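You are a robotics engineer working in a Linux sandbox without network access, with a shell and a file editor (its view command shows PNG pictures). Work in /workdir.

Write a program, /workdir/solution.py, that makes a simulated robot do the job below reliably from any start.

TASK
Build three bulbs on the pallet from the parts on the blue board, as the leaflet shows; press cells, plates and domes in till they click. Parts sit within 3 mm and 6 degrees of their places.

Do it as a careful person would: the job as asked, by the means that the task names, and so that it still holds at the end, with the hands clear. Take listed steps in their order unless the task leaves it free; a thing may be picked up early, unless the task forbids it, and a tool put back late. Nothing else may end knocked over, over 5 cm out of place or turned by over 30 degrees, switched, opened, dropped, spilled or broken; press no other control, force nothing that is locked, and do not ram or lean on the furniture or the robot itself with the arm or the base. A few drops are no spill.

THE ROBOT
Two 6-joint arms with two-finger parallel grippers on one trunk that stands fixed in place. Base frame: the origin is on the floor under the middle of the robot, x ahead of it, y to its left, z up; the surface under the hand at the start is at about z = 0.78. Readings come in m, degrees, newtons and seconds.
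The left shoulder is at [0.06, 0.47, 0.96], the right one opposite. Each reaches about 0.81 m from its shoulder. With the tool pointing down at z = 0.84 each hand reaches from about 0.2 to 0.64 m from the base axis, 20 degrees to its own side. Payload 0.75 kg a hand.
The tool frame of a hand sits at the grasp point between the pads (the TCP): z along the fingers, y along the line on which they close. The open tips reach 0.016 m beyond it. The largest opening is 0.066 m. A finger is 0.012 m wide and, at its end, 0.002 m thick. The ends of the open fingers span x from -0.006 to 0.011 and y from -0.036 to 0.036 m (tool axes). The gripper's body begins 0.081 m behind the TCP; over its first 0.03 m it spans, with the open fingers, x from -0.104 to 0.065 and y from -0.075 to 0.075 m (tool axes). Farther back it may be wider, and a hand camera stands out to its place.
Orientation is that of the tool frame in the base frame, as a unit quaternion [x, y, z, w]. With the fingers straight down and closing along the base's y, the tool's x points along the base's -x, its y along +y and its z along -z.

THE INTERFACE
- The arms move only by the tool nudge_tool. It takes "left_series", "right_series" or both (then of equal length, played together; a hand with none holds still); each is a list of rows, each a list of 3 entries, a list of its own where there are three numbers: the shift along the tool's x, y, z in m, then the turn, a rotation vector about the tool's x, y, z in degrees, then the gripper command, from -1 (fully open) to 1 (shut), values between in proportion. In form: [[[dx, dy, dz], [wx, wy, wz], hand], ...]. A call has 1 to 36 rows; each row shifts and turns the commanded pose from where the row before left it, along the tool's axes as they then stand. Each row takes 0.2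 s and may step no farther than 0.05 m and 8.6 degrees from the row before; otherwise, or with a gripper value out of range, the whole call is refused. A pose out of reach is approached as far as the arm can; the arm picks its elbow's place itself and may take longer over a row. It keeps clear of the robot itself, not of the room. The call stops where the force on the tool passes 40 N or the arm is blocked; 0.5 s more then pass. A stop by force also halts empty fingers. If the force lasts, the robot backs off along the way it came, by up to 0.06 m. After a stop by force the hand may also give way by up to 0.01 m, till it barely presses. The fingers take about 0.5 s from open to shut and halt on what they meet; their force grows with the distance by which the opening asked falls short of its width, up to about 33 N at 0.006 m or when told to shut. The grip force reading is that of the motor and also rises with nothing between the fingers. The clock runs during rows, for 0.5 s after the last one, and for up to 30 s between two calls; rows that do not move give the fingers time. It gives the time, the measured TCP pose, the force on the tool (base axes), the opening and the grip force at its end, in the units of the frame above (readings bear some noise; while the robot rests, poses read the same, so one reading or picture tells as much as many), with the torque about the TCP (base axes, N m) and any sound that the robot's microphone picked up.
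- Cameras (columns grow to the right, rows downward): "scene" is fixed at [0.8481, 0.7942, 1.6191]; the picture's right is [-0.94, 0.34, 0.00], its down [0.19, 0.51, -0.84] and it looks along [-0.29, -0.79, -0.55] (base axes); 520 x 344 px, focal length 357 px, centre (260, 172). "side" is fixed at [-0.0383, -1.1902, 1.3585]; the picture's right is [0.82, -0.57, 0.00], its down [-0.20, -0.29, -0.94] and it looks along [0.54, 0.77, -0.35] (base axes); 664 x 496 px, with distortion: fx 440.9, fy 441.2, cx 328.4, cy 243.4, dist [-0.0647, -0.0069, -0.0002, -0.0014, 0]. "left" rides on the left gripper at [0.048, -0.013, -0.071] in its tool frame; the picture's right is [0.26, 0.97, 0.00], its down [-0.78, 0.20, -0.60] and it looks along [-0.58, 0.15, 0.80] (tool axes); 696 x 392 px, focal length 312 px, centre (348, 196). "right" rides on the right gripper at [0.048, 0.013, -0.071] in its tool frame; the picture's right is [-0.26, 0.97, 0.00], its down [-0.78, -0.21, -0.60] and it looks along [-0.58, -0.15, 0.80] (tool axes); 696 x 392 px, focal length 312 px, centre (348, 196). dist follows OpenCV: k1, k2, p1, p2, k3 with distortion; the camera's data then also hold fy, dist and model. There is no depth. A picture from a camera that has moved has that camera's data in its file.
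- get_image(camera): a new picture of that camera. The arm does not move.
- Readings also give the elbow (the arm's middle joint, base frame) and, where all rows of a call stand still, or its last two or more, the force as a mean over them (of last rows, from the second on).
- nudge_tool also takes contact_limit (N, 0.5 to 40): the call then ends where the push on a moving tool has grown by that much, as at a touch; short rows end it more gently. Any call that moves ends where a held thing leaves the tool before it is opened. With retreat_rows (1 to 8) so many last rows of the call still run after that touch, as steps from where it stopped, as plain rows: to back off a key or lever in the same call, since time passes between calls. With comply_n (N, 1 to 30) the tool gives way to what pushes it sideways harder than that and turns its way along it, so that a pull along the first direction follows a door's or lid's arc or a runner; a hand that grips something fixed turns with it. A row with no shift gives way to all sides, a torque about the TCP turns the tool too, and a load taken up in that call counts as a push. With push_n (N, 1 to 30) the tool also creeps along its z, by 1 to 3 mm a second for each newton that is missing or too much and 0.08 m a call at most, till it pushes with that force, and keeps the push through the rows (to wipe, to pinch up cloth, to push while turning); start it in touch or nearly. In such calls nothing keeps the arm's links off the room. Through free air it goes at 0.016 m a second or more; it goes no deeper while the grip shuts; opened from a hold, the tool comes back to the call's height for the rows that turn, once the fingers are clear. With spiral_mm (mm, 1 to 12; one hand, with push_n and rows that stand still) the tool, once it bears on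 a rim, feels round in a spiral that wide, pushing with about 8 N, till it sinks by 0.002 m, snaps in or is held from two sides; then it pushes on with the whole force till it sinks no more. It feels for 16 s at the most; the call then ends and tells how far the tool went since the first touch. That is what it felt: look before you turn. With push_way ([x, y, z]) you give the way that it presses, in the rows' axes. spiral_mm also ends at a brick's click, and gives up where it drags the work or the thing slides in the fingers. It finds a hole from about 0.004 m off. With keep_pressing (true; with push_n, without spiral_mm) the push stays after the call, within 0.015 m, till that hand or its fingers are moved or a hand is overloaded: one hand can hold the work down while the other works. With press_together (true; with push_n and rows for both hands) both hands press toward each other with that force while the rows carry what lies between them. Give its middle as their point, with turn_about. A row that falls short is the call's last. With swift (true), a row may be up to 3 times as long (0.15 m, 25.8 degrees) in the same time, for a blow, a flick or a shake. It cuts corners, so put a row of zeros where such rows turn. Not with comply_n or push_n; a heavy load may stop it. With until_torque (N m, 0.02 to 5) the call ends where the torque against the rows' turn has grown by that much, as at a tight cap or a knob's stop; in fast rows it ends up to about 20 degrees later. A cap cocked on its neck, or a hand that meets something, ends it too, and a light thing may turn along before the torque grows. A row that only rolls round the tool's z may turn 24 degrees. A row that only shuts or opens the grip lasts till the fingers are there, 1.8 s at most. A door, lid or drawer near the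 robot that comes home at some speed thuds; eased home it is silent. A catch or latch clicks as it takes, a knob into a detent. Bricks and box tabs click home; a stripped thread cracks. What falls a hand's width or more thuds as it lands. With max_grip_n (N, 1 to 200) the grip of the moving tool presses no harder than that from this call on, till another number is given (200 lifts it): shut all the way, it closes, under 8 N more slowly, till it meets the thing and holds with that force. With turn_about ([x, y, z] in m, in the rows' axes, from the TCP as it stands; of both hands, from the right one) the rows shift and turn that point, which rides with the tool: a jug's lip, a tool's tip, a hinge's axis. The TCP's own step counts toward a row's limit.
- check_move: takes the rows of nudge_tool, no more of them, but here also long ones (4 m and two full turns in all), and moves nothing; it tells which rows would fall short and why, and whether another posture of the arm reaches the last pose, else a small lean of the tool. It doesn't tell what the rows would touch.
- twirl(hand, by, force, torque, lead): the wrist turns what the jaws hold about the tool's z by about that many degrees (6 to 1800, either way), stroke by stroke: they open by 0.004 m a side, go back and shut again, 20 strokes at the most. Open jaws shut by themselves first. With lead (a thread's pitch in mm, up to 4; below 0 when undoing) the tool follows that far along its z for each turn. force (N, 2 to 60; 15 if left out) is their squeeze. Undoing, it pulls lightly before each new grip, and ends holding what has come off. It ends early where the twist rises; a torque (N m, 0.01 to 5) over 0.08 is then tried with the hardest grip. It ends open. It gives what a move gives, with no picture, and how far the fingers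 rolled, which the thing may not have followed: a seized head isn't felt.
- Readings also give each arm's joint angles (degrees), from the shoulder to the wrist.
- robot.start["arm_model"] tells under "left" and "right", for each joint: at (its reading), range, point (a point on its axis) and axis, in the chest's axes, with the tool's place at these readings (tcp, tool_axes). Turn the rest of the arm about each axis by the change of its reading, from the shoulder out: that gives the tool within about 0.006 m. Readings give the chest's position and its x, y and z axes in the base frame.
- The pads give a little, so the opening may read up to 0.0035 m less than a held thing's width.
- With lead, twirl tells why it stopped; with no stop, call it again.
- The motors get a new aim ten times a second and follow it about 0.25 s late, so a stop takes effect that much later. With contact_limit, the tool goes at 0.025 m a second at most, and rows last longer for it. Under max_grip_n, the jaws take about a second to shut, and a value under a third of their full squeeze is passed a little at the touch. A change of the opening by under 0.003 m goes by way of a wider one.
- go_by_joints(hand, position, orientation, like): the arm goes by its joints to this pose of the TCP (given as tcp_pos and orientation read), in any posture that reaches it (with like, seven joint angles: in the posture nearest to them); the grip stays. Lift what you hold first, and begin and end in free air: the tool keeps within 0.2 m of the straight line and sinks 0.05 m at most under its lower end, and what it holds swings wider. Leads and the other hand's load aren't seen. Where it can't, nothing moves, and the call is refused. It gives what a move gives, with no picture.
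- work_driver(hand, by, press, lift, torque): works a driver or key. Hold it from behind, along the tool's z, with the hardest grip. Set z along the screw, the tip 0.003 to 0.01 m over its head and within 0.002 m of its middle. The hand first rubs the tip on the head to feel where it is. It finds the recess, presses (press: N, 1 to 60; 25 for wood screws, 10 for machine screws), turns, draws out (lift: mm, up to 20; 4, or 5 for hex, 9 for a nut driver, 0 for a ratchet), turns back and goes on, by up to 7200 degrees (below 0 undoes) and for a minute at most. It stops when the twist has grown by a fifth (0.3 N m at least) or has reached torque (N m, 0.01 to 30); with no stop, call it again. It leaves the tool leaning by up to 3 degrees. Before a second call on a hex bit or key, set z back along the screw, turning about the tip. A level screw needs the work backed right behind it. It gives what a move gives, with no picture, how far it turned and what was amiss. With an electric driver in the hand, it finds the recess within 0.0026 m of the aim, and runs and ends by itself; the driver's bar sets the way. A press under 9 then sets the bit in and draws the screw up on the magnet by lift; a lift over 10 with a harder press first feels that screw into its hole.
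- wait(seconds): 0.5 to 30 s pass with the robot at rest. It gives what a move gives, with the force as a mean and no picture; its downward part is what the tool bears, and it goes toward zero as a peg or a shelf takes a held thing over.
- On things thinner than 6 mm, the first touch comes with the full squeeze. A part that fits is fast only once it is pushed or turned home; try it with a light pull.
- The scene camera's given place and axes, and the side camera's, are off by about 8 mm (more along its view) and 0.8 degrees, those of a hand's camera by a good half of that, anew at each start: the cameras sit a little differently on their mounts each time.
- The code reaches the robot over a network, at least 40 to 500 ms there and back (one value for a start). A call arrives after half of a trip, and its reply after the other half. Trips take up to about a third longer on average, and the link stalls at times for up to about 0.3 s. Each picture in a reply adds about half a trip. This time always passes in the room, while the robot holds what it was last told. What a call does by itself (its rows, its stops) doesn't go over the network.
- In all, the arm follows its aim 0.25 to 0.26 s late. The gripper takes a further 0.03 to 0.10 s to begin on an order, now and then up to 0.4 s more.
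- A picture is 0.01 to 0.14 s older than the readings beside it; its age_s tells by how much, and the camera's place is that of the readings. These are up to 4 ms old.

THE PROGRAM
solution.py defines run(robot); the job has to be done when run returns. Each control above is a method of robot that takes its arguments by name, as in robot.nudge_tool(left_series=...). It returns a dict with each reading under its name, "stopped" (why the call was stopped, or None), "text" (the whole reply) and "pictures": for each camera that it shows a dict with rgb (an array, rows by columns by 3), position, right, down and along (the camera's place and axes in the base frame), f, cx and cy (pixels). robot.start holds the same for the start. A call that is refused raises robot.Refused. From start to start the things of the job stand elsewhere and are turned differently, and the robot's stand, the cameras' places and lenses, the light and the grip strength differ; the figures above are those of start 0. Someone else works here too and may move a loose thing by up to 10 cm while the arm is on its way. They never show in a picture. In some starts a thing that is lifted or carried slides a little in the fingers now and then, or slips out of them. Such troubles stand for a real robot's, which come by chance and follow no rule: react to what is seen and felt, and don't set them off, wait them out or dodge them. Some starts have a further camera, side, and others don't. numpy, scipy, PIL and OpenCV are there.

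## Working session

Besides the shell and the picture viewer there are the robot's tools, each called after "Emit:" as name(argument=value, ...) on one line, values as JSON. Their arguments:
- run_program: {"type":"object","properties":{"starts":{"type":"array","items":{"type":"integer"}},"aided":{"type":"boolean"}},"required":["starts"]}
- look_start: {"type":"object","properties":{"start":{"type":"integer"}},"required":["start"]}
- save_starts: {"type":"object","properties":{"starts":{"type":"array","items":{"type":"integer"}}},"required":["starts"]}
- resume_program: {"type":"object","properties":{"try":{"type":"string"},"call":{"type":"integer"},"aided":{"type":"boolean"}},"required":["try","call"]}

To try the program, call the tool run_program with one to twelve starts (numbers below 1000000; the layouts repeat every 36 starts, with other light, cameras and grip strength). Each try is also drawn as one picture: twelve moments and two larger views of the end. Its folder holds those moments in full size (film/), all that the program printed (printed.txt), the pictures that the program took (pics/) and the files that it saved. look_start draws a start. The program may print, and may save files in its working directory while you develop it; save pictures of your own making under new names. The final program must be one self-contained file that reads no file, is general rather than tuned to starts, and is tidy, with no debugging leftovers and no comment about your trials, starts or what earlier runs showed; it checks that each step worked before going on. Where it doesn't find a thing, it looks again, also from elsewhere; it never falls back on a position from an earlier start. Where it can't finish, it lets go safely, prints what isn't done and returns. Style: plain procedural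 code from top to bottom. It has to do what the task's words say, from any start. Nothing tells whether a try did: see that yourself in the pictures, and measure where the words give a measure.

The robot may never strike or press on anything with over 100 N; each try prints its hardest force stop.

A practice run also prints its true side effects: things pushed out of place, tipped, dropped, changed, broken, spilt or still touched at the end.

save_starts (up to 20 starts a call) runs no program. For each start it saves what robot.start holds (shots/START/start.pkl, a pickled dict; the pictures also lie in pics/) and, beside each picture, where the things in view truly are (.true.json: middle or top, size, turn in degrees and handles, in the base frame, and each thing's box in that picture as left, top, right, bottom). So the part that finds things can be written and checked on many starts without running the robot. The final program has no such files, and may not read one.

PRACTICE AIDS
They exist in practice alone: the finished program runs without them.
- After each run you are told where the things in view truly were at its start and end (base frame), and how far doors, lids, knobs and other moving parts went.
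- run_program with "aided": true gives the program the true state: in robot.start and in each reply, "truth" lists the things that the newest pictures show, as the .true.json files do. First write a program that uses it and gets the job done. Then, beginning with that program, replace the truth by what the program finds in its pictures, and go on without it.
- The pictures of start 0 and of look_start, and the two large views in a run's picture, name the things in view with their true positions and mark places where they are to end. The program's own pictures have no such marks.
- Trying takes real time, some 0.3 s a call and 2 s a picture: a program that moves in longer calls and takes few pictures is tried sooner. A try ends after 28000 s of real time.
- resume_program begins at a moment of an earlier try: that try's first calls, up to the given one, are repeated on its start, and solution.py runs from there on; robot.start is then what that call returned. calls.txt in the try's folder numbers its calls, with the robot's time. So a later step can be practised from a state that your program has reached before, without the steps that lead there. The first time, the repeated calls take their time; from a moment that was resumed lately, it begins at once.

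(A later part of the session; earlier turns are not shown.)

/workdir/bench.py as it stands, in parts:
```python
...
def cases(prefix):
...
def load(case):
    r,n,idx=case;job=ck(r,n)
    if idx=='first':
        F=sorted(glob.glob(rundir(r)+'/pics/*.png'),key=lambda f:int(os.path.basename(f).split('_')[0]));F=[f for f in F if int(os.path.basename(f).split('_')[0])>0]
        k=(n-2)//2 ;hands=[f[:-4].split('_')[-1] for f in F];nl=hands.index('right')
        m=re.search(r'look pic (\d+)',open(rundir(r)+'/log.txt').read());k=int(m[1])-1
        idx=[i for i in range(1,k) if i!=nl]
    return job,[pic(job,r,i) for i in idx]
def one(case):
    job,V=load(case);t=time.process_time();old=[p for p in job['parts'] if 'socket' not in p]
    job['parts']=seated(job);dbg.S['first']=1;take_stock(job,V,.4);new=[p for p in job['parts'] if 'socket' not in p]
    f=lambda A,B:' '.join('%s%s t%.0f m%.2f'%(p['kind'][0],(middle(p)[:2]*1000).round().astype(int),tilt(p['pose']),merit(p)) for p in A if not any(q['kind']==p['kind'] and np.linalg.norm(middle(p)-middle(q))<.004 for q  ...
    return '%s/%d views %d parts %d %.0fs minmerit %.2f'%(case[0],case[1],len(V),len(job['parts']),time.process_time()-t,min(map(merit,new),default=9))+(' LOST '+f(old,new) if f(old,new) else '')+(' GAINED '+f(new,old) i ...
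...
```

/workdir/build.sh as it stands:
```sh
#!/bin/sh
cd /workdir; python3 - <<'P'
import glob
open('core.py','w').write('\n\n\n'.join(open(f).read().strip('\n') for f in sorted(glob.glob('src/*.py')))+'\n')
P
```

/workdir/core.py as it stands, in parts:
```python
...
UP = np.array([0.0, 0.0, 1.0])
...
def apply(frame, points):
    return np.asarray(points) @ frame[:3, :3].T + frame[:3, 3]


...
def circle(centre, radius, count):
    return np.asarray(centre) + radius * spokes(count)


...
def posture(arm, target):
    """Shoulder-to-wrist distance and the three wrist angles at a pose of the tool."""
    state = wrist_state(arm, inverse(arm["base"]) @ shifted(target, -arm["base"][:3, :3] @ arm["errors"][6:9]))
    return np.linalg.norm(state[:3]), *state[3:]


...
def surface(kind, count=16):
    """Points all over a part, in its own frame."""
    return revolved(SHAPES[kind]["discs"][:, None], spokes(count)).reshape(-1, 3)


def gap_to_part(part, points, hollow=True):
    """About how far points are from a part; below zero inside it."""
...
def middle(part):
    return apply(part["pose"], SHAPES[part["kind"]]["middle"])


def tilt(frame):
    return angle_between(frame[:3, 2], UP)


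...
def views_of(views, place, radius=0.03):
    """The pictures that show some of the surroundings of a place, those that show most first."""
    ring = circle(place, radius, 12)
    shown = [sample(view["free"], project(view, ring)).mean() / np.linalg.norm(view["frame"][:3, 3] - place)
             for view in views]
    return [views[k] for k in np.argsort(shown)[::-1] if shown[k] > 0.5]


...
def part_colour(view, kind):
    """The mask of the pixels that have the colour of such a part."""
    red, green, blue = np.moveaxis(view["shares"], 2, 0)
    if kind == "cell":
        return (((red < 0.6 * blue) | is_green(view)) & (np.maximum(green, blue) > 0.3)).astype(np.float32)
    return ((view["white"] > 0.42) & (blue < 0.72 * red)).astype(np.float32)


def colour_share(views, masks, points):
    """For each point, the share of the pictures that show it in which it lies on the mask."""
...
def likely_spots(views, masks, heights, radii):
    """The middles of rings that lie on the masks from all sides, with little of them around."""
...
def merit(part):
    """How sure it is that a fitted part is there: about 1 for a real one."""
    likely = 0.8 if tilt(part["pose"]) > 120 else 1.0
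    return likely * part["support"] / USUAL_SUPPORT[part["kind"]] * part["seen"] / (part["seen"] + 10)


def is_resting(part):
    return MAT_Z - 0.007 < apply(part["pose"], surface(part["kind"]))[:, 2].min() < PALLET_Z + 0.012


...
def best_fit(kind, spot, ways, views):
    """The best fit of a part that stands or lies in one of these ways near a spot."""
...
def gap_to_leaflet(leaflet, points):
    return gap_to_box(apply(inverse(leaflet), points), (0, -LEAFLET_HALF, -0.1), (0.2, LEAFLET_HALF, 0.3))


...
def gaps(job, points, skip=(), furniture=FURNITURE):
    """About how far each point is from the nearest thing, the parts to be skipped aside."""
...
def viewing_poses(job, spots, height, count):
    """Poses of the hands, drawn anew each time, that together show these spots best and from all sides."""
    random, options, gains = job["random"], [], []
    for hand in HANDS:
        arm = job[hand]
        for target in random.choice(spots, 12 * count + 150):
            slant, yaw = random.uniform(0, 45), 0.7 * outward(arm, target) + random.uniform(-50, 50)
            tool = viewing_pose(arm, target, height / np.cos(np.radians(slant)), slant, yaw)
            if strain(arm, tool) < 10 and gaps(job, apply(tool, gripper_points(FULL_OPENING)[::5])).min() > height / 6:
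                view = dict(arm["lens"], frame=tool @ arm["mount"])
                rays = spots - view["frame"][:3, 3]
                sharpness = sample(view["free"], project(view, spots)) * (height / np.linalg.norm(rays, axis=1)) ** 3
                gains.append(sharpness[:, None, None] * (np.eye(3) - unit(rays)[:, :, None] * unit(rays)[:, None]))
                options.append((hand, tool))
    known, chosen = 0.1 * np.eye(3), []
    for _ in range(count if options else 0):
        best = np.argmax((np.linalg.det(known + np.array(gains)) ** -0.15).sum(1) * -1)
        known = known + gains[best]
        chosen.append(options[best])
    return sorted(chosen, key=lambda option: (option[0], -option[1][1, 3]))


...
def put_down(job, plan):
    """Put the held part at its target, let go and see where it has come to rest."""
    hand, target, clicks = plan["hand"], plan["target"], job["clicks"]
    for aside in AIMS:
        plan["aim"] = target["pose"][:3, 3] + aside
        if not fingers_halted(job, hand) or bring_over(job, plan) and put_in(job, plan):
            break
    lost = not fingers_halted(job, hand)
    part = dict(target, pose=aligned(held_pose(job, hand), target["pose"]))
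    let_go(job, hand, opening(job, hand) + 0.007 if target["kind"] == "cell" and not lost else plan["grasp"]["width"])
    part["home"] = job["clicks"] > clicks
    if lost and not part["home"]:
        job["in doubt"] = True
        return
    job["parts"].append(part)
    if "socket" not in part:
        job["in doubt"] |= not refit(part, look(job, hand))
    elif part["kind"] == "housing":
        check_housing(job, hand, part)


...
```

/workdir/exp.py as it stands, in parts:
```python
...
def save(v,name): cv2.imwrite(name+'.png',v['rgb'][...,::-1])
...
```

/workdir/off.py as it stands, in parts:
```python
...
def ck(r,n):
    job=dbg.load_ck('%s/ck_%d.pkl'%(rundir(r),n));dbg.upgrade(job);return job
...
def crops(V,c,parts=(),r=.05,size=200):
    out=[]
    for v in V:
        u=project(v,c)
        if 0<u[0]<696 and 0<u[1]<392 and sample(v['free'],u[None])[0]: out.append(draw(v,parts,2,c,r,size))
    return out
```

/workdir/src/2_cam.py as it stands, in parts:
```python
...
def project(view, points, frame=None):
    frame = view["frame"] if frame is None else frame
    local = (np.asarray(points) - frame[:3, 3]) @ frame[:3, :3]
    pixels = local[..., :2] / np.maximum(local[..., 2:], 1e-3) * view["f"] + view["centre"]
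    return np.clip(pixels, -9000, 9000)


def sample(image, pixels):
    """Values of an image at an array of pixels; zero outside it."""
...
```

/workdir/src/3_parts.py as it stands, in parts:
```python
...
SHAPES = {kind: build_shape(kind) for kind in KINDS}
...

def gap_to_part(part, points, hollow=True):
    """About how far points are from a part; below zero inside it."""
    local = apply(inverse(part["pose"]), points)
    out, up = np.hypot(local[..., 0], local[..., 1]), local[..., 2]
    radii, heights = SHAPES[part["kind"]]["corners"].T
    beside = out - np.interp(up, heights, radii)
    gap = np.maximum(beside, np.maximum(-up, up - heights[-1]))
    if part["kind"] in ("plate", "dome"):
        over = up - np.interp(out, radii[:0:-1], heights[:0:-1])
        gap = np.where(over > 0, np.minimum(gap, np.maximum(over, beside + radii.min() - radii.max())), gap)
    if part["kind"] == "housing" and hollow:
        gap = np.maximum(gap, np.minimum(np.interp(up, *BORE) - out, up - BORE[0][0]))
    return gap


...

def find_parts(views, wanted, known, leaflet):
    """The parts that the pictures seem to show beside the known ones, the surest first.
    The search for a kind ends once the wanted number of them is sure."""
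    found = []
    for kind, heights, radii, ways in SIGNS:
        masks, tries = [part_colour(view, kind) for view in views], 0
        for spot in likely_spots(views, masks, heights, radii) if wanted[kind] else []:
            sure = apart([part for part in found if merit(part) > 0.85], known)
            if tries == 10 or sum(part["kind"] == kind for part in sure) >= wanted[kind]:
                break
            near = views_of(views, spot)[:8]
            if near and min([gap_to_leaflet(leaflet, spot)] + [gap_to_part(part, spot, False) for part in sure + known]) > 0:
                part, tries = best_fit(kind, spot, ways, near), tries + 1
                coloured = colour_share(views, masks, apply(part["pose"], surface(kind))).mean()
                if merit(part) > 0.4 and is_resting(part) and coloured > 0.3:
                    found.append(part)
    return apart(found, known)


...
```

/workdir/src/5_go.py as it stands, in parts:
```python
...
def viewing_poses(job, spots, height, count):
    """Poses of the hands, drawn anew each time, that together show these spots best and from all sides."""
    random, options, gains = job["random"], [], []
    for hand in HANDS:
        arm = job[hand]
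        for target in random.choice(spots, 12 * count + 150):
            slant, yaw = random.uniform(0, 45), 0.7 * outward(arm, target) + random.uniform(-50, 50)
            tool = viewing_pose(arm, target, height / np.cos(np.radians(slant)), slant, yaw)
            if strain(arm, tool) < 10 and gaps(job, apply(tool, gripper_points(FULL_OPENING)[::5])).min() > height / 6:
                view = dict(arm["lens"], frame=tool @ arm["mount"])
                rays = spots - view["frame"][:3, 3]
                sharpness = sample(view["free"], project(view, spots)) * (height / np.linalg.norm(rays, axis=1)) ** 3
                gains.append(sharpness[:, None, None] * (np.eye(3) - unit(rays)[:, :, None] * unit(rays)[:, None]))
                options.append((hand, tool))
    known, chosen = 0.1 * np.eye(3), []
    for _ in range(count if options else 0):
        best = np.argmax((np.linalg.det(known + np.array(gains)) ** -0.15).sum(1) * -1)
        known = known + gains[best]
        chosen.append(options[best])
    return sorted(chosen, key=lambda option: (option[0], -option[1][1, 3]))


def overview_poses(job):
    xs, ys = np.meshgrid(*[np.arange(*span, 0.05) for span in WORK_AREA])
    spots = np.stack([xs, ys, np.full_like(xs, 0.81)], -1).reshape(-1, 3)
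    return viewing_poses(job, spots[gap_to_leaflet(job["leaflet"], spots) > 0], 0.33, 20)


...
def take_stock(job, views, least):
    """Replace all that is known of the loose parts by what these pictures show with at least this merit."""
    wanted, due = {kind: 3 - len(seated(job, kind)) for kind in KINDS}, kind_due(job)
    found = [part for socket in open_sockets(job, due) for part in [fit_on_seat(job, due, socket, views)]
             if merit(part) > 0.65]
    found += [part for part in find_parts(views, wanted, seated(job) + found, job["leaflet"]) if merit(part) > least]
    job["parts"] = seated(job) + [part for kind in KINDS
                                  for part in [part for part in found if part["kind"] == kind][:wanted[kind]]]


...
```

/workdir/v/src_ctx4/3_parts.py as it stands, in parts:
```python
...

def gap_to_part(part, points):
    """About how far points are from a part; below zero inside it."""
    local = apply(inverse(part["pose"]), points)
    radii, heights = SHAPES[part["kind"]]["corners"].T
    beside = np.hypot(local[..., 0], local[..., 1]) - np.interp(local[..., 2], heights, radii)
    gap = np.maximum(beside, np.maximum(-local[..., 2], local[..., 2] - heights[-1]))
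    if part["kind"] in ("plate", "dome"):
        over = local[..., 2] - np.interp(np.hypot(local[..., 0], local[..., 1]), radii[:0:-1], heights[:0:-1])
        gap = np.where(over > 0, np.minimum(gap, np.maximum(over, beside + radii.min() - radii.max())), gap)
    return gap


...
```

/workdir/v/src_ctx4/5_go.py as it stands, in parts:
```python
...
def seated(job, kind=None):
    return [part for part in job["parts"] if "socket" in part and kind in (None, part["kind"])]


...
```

```bash
cd /workdir && export OMP_NUM_THREADS=1; grep -E "NEW|PUT|PLAN|PRESS|stock|heard" runs/031_start79/log.txt | cut -c1-150 | sed -n 8,30p; cat > t.py <<'E'
from bench import *
C=cases('031')
c=[c for c in C if c[0]=='031_start78' and c[1]==146][0];job,V=load(c)
k,h,r,ways=SIGNS[-1]
masks=[part_colour(v,k) for v in V];sp=likely_spots(V,masks,h,r)
sure=[p for p in job['parts'] if merit(p)>.85 or 'socket' in p]
for s in sp:
    g=min([gap_to_leaflet(job['leaflet'],s)]+[gap_to_part(p,s,False) for p in sure])
    if g>0:
        near=views_of(V,s)[:8];p=best_fit(k,s,ways,near);print((s*1000).round(),len(near),middle(p)*1000,'%.0f %.2f'%(tilt(p['pose']),merit(p)),is_resting(p),'%.2f'%colour_share(V,masks,apply(p['pose'],surface(k))).mean())
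cr=crops(V,np.array([-.154,-.337,.81]),r=.09);print(len(cr));Image.fromarray(np.hstack(cr)).save('a.png')
E
python3 t.py
```

```text
  PLAN right housing w2 lean 30 cost 1.2 from [-99.2 139.3 788.0] t2 to 1 wrist [512.3  -0.5  36.3  -2.2] [515.8   6.4  39.5 -12.1]
      call 109 nudge_tool {'push_n': 3, 'spiral_mm': 4} stopped: stopped in row 8 (right hand): it sank and bears again, or is held from two sides; th
  PUT housing attempt 0 True
  PLAN left housing w2 lean 20 cost 7.4 from [-23.7 240.1 788.4] t0 to [-100.0   80.0  788.0] wrist [456.8  -2.7  39.8   7.1] [526.7  -1.3  49.8   3.5
  PUT housing attempt 0 True
      NEW white housing [-101.0   80.0  824.0] tilt 0 yaw -16.0
  PLAN right housing w2 lean 20 cost 0.5 from [-100.2   80.1  788.2] t1 to 2 wrist [493.9   3.0  44.9  -9.8] [495.8  -0.1  47.8   0.3]
  PUT housing attempt 0 True
  PLAN right housing w64 lean 65 cost 11.3 from [ 59.8 -92.3 812.6] t2 to 2 wrist [ 514.6   69.6   77.6 -122.9] [ 478.8   75.8   67.1 -124.4]
stock c [-42 178] t0 m1.06 | c [-145 -134] t1 m0.88 | c [-93 221] t1 m0.86 | p [ -40 -213] t13 m1.02 | p [-44  20] t1 m0.99 | p [ -58 -117] t1 m0.96 |
  PLAN left cell w36 lean 45 cost 4.2 from [-42.0 177.9 788.2] t0 to 0 wrist [ 454.2   59.7   45.3 -101.3] [536.1  28.7  29.3 -39.5]
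  PUT cell attempt 0 True
  PRESS cell False
stock c [-93 221] t1 m1.09 | c [-145 -133] t0 m0.96 | p [ -40 -213] t13 m1.03 | p [-44  20] t0 m0.95 | p [ -58 -117] t1 m0.94 | d [ -20 -427] t2 m1.07
  PLAN right cell w36 lean 45 cost 4.2 from [-93.1 220.7 788.1] t1 to 1 wrist [543.7  39.5  34.0 -56.2] [499.3 -51.5  42.7  81.6]
  PUT cell attempt 0 True
      call 280 nudge_tool {} stopped: None heard: snap
  PRESS cell True
  PLAN right cell w36 lean 15 cost 0.5 from [-144.4 -133.3  780.1] t0 to 2 wrist [338.7 -19.7  41.3  72.5] [511.5  -0.1  56.3   0.3]
  PUT cell attempt 0 True
      call 302 nudge_tool {} stopped: None heard: snap
  PRESS cell True
stock p [ -39 -213] t13 m1.02 | p [-44  20] t1 m0.99 | p [ -58 -117] t1 m0.95 | d [ -20 -427] t1 m1.10 | d [  98 -275] t7 m1.06 | d [ -55 -328] t0 m1.
[ 131.0 -272.0  797.0] 8 [ 144.8 -274.3  805.4] 69 0.25 True 0.55
[ -73.0 -125.0  810.0] 6 [ -78.7 -123.5  803.8] 78 0.23 True 0.63
[-94.0 -11.0 810.0] 4 [-85.0 -24.6 798.9] 72 0.30 True 0.79
[ -58.0 -323.0  810.0] 6 [ -51.1 -323.4  804.4] 77 0.29 True 0.74
[  59.0 -206.0  810.0] 7 [  67.2 -205.0  805.2] 74 0.28 True 0.67
[-73.0 -32.0 797.0] 6 [-83.2 -22.9 802.6] 72 0.28 True 0.81
[  59.0 -314.0  810.0] 8 [  63.5 -315.5  803.8] 76 0.27 True 0.69
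[ -76.0 -227.0  797.0] 7 [ -88.0 -230.6  802.7] 72 0.33 True 0.89
[  44.0 -113.0  797.0] 8 [  56.5 -115.8  806.4] 70 0.36 True 0.73
[ 41.0 112.0 797.0] 8 [ 57.6 114.1 803.5] 70 0.31 True 0.79
[-109.0 -248.0  810.0] 6 [ -87.8 -231.2  802.1] 72 0.34 True 0.89
[-115.0 -224.0  810.0] 6 [ -87.9 -231.4  802.5] 72 0.34 True 0.89
[-148.0 -350.0  797.0] 5 [-154.0 -337.1  801.7] 76 0.73 True 0.66
[ 35.0   1.0 810.0] 8 [ 55.7  32.3 807.5] 71 0.33 True 0.84
[ 44.0 -47.0 797.0] 8 [ 57.2 -47.1 804.1] 67 0.39 True 0.89
[ 44.0  49.0 797.0] 8 [ 56.7  46.8 805.7] 68 0.34 True 0.87
[197.0 505.0 797.0] 6 [226.4 538.0 805.1] 56 0.37 True 0.21
[ 197.0 -506.0  797.0] 7 [ 209.9 -496.1  801.6] 68 0.25 True 0.36
[194.0 310.0 797.0] 8 [197.3 294.7 808.8] 73 0.24 True 0.31
[ 74.0 -44.0 797.0] 8 [ 57.0 -52.2 804.6] 66 0.38 True 0.89
[149.0   4.0 810.0] 8 [167.3 -11.8 804.1] 77 0.26 True 0.88
[161.0   4.0 797.0] 8 [178.8 -21.6 811.2] 59 0.37 True 0.88
[194.0 412.0 797.0] 8 [208.5 433.7 802.7] 81 0.19 True 0.38
[194.0 391.0 797.0] 8 [208.0 363.9 802.9] 81 0.21 True 0.38
[197.0 469.0 797.0] 6 [222.9 501.2 809.9] 56 0.35 True 0.21
[194.0 457.0 797.0] 6 [208.3 460.6 803.4] 80 0.23 True 0.38
[194.0 433.0 797.0] 7 [225.0 406.3 806.8] 55 0.29 True 0.22
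[194.0 349.0 797.0] 8 [210.0 336.2 800.8] 79 0.21 True 0.38
[ 197.0 -422.0  797.0] 8 [ 207.6 -390.5  804.6] 75 0.24 True 0.34
[ 197.0 -272.0  797.0] 8 [ 207.2 -264.0  805.2] 79 0.21 True 0.44
[ 68.0  49.0 810.0] 8 [ 57.1  46.2 804.7] 67 0.34 True 0.87
[ 197.0 -251.0  797.0] 8 [ 203.7 -241.7  805.0] 78 0.23 True 0.53
[158.0  43.0 810.0] 8 [154.7  51.8 812.2] 77 0.27 True 0.90
[ 197.0 -467.0  797.0] 8 [ 209.0 -492.2  802.6] 68 0.25 True 0.36
[ 194.0 -386.0  797.0] 8 [ 208.2 -390.4  803.7] 76 0.25 True 0.34
[ 161.0 -122.0  810.0] 8 [ 184.2 -140.7  804.4] 66 0.28 True 0.94
[200.0 250.0 797.0] 8 [192.0 232.1 804.8] 74 0.38 True 0.46
[185.0 244.0 797.0] 8 [191.7 233.4 805.8] 74 0.37 True 0.45
[-73.0 124.0 810.0] 5 [-93.6 109.3 802.4] 79 0.29 True 0.16
[-70.0 124.0 810.0] 5 [-82.7  94.4 807.5] 71 0.29 True 0.22
[-67.0 175.0 797.0] 5 [-78.5 152.0 805.5] 75 0.28 True 0.26
[ 62.0 316.0 810.0] 8 [ 63.1 292.2 805.7] 76 0.14 True 0.16
[ 50.0 211.0 810.0] 8 [ 62.5 180.9 806.3] 77 0.19 True 0.22
[-73.0  55.0 797.0] 5 [-77.7  78.6 806.4] 73 0.23 True 0.21
[-70.0  55.0 797.0] 5 [-53.9  74.2 805.5] 71 0.22 True 0.21
[-70.0  58.0 797.0] 5 [-61.4  78.5 807.3] 69 0.23 True 0.23
[-67.0  52.0 797.0] 5 [-53.9  74.1 805.6] 71 0.22 True 0.21
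[-67.0  55.0 797.0] 5 [-61.1  78.6 806.9] 69 0.22 True 0.23
[-67.0  58.0 797.0] 6 [-61.1  78.6 806.9] 69 0.20 True 0.23
[-64.0  52.0 797.0] 5 [-61.6  78.7 808.0] 68 0.26 True 0.23
[-64.0  55.0 797.0] 5 [-61.0  78.5 806.8] 69 0.23 True 0.23
[-64.0  58.0 797.0] 6 [-60.9  78.5 806.8] 69 0.20 True 0.23
[-157.0 -506.0  810.0] 2 [-175.3 -506.5  806.0] 73 0.20 True 0.86
[-61.0 283.0 810.0] 8 [-82.6 288.8 803.7] 74 0.20 True 0.14
[-58.0 280.0 810.0] 8 [-82.1 289.8 803.2] 75 0.19 True 0.14
[-58.0 283.0 810.0] 8 [-82.3 289.0 803.1] 75 0.19 True 0.14
[-55.0 277.0 810.0] 8 [-79.0 267.7 810.4] 72 0.19 True 0.14
[-55.0 280.0 810.0] 8 [-79.1 267.9 810.2] 72 0.19 True 0.14
[-55.0 283.0 810.0] 8 [-79.2 268.3 809.8] 72 0.19 True 0.14
[-52.0 277.0 810.0] 8 [-81.7 295.6 805.5] 76 0.17 True 0.14
[-52.0 280.0 810.0] 8 [-82.1 275.1 808.1] 72 0.19 True 0.14
[-52.0 283.0 810.0] 8 [-81.8 275.6 808.0] 71 0.18 True 0.14
[-49.0 283.0 810.0] 8 [-81.3 275.9 807.2] 71 0.17 True 0.14
5
```

```bash
cd /workdir && export OMP_NUM_THREADS=1; python3 - <<'E'
def sub(f,a,b):
    s=open(f).read();assert s.count(a)==1,(f,a);open(f,'w').write(s.replace(a,b))
f='src/3_parts.py'
sub(f,'def find_parts(views, wanted, known, leaflet):','def find_parts(job, views, wanted, known):')
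sub(f,'''            if near and min([gap_to_leaflet(leaflet, spot)] + [gap_to_part(part, spot, False) for part in sure + known]) > 0:''',
'''            if near and is_vacant(job, spot, sure + known):''')
sub(f,'def find_parts(','''def is_vacant(job, spot, parts):
    """Whether neither a fixed thing nor one of these parts stands over a spot."""
    return gaps(dict(job, parts=[]), np.array([[*spot[:2], 0.815]]))[0] > 0 and all(
        np.linalg.norm((spot - middle(part))[:2]) > SHAPES[part["kind"]]["radius"] for part in parts)


def find_parts(''')
sub(f,'def gap_to_part(part, points, hollow=True):','def gap_to_part(part, points):')
sub(f,' == "housing" and hollow:',' == "housing":')
f='src/5_go.py'
sub(f,'find_parts(views, wanted, seated(job) + found, job["leaflet"])','find_parts(job, views, wanted, seated(job) + found)')
sub(f,'np.argmax((np.linalg.det(known + np.array(gains)) ** -0.15).sum(1) * -1)','np.argmin((np.linalg.det(known + np.array(gains)) ** -0.15).sum(1))')
E
./build.sh; cat > t.py <<'E'
from bench import *
C=cases('031')
print(one([c for c in C if c[0]=='031_start78' and c[1]==146][0]))
for r,n in (('031_start103',44),('031_start79',40)):
    job=ck(r,n);t=time.process_time();P=overview_poses(job);print('cpu %.1f'%(time.process_time()-t),job['left']['base'][:3,3])
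    print([(h[0],*(p[:3,3]*100).round().astype(int).tolist()) for h,p in P]);print([int(posture(job[h],p)[3]) for h,p in P])
    V=[dict(job[h]['lens'],frame=p@job[h]['mount']) for h,p in P]
    xs,ys=np.meshgrid(np.arange(-.16,.226,.06),np.arange(-.53,.531,.06),indexing='ij');G=np.stack([xs,ys,0*xs+.81],-1)
    print(sum(sample(v['free'],project(v,G)).astype(int) for v in V))
    for pl in (np.array([.058,.095,.85]),np.array([-.14,.23,.81]),np.array([.15,-.2,.8])):
        t=time.process_time();P=viewing_poses(job, np.r_[circle(pl, 0.035, 8), [pl + 0.035 * UP]], 0.2, 3);print('cpu %.1f'%(time.process_time()-t),[(h[0],*(((p@job[h]['mount'])[:3,3]-pl)*100).round().astype(int).tolist()) for h,p in P])
E
python3 t.py
```

```text
031_start78/146 views 18 parts 12 15s minmerit 0.73
cpu 0.9 [-0.4  0.1  0.0]
[('l', -19, 52, 108), ('l', -17, 48, 107), ('l', -18, 43, 108), ('l', -18, 43, 108), ('l', -5, 39, 106), ('l', -16, 28, 107), ('l', -2, 27, 107), ('l', -15, 25, 107), ('r', -10, 6, 106), ('r', -6, -2, 106), ('r', -18, -9, 107), ('r', -10, -9, 107), ('r', -10, -9, 107), ('r', -1, -19, 106), ('r', 4, -29, 106), ('r', -16, -30, 106), ('r', -22, -32, 107), ('r', 8, -34, 106), ('r', -10, -44, 106), ('r', 6, -48, 106)]
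[50, 29, 28, 28, 32, 14, 18, -43, 40, -20, -7, -42, -42, 30, 31, -33, -52, 27, -32, -53]
[[ 7  8  8  8  9  8  7  7  9 10 11 11 10  9 10  8  7  5]
 [ 8  9 10  8  9 10 11 12 12 12 11 11 10 10  9  9  9  5]
 [ 8  9 11 12 10 11 10 12 13 13 12 12 12 12 12 11 10 10]
 [ 7  8  7  9 11  9  9 13 15 15 14 15 14 13 13 11  9 10]
 [ 9  9 11  9 12 11 13 11 13 13 16 15 13 13 11 12 10  9]
 [ 9  9  9  9 12 11 14 13 13 11 12 13 13 12 10 10 11 10]
 [ 9  9  8  9 11 12 12 13 12 11 11 11 11 10  9 10 10 10]]
cpu 0.2 [('l', -6, 15, 20), ('r', -6, -6, 20), ('r', -6, -6, 20)]
cpu 0.4 [('l', 0, 9, 20), ('l', -2, -2, 20), ('r', -3, -9, 20)]
cpu 0.2 [('r', -7, 9, 20), ('r', -6, 1, 20), ('r', -7, -14, 20)]
cpu 0.7 [-0.5  0.0  0.0]
[('l', -24, 59, 109), ('l', -9, 42, 106), ('l', -20, 42, 108), ('l', -6, 39, 106), ('l', -16, 30, 106), ('l', -7, 27, 107), ('l', -7, 27, 107), ('l', -8, 18, 108), ('r', -11, -2, 106), ('r', -13, -3, 107), ('r', -6, -16, 107), ('r', -6, -16, 107), ('r', -10, -19, 106), ('r', -9, -19, 106), ('r', 4, -29, 106), ('r', -21, -32, 108), ('r', 6, -38, 106), ('r', -10, -44, 106), ('r', -13, -45, 108), ('r', -21, -48, 108)]
[93, 0, 30, 33, 24, 17, 17, 27, -20, -21, -47, -47, -7, 15, 32, -43, -52, -34, -79, -89]
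[[ 6  6  6  7  8  9  8  8  8  6  7  6  7  5  8  7  6  5]
 [ 7  7 10 10  9  9  9 10 11 11 10  9  9  9  8  9  8  7]
 [ 9 10 11 11 10  9 13 15 15 13 13 13 12 11 12  9  9  8]
 [ 8 12 12 12 10 11 15 16 15 15 15 14 14 13 13 13 11  9]
 [ 8  9 11 12 11 15 17 17 16 14 14 15 15 14 14 13 13 11]
 [10  9 11 10 11 14 16 17 16 16 12 15 15 12 12 12 12 14]
 [10  9  7  9 13 12 16 17 16 13 12 12 13 12 10 11 11 12]]
cpu 0.2 [('l', -7, 13, 20), ('l', -13, 6, 20), ('r', -9, -11, 21)]
cpu 0.3 [('l', -3, 11, 20), ('l', -3, 0, 20), ('l', -2, -4, 20)]
cpu 0.2 [('r', -9, 9, 21), ('r', -7, -1, 21), ('r', -5, -15, 21)]
```

```bash
cd /workdir && python3 - <<'E'
def sub(f,a,b):
    s=open(f).read();assert s.count(a)==1,(f,a);open(f,'w').write(s.replace(a,b))
f='src/5_go.py'
sub(f,'''    for _ in range(count if options else 0):''','''    while options and len(chosen) < count:''')
sub(f,'''        known = known + gains[best]
        chosen.append(options[best])''','''        known = known + gains.pop(best)
        chosen.append(options.pop(best))''')
sub(f,'random.uniform(0, 45)','random.uniform(0, 40)')
E
./build.sh; python3 -m pyflakes core.py 2>/dev/null
```

```text
(no output)
```

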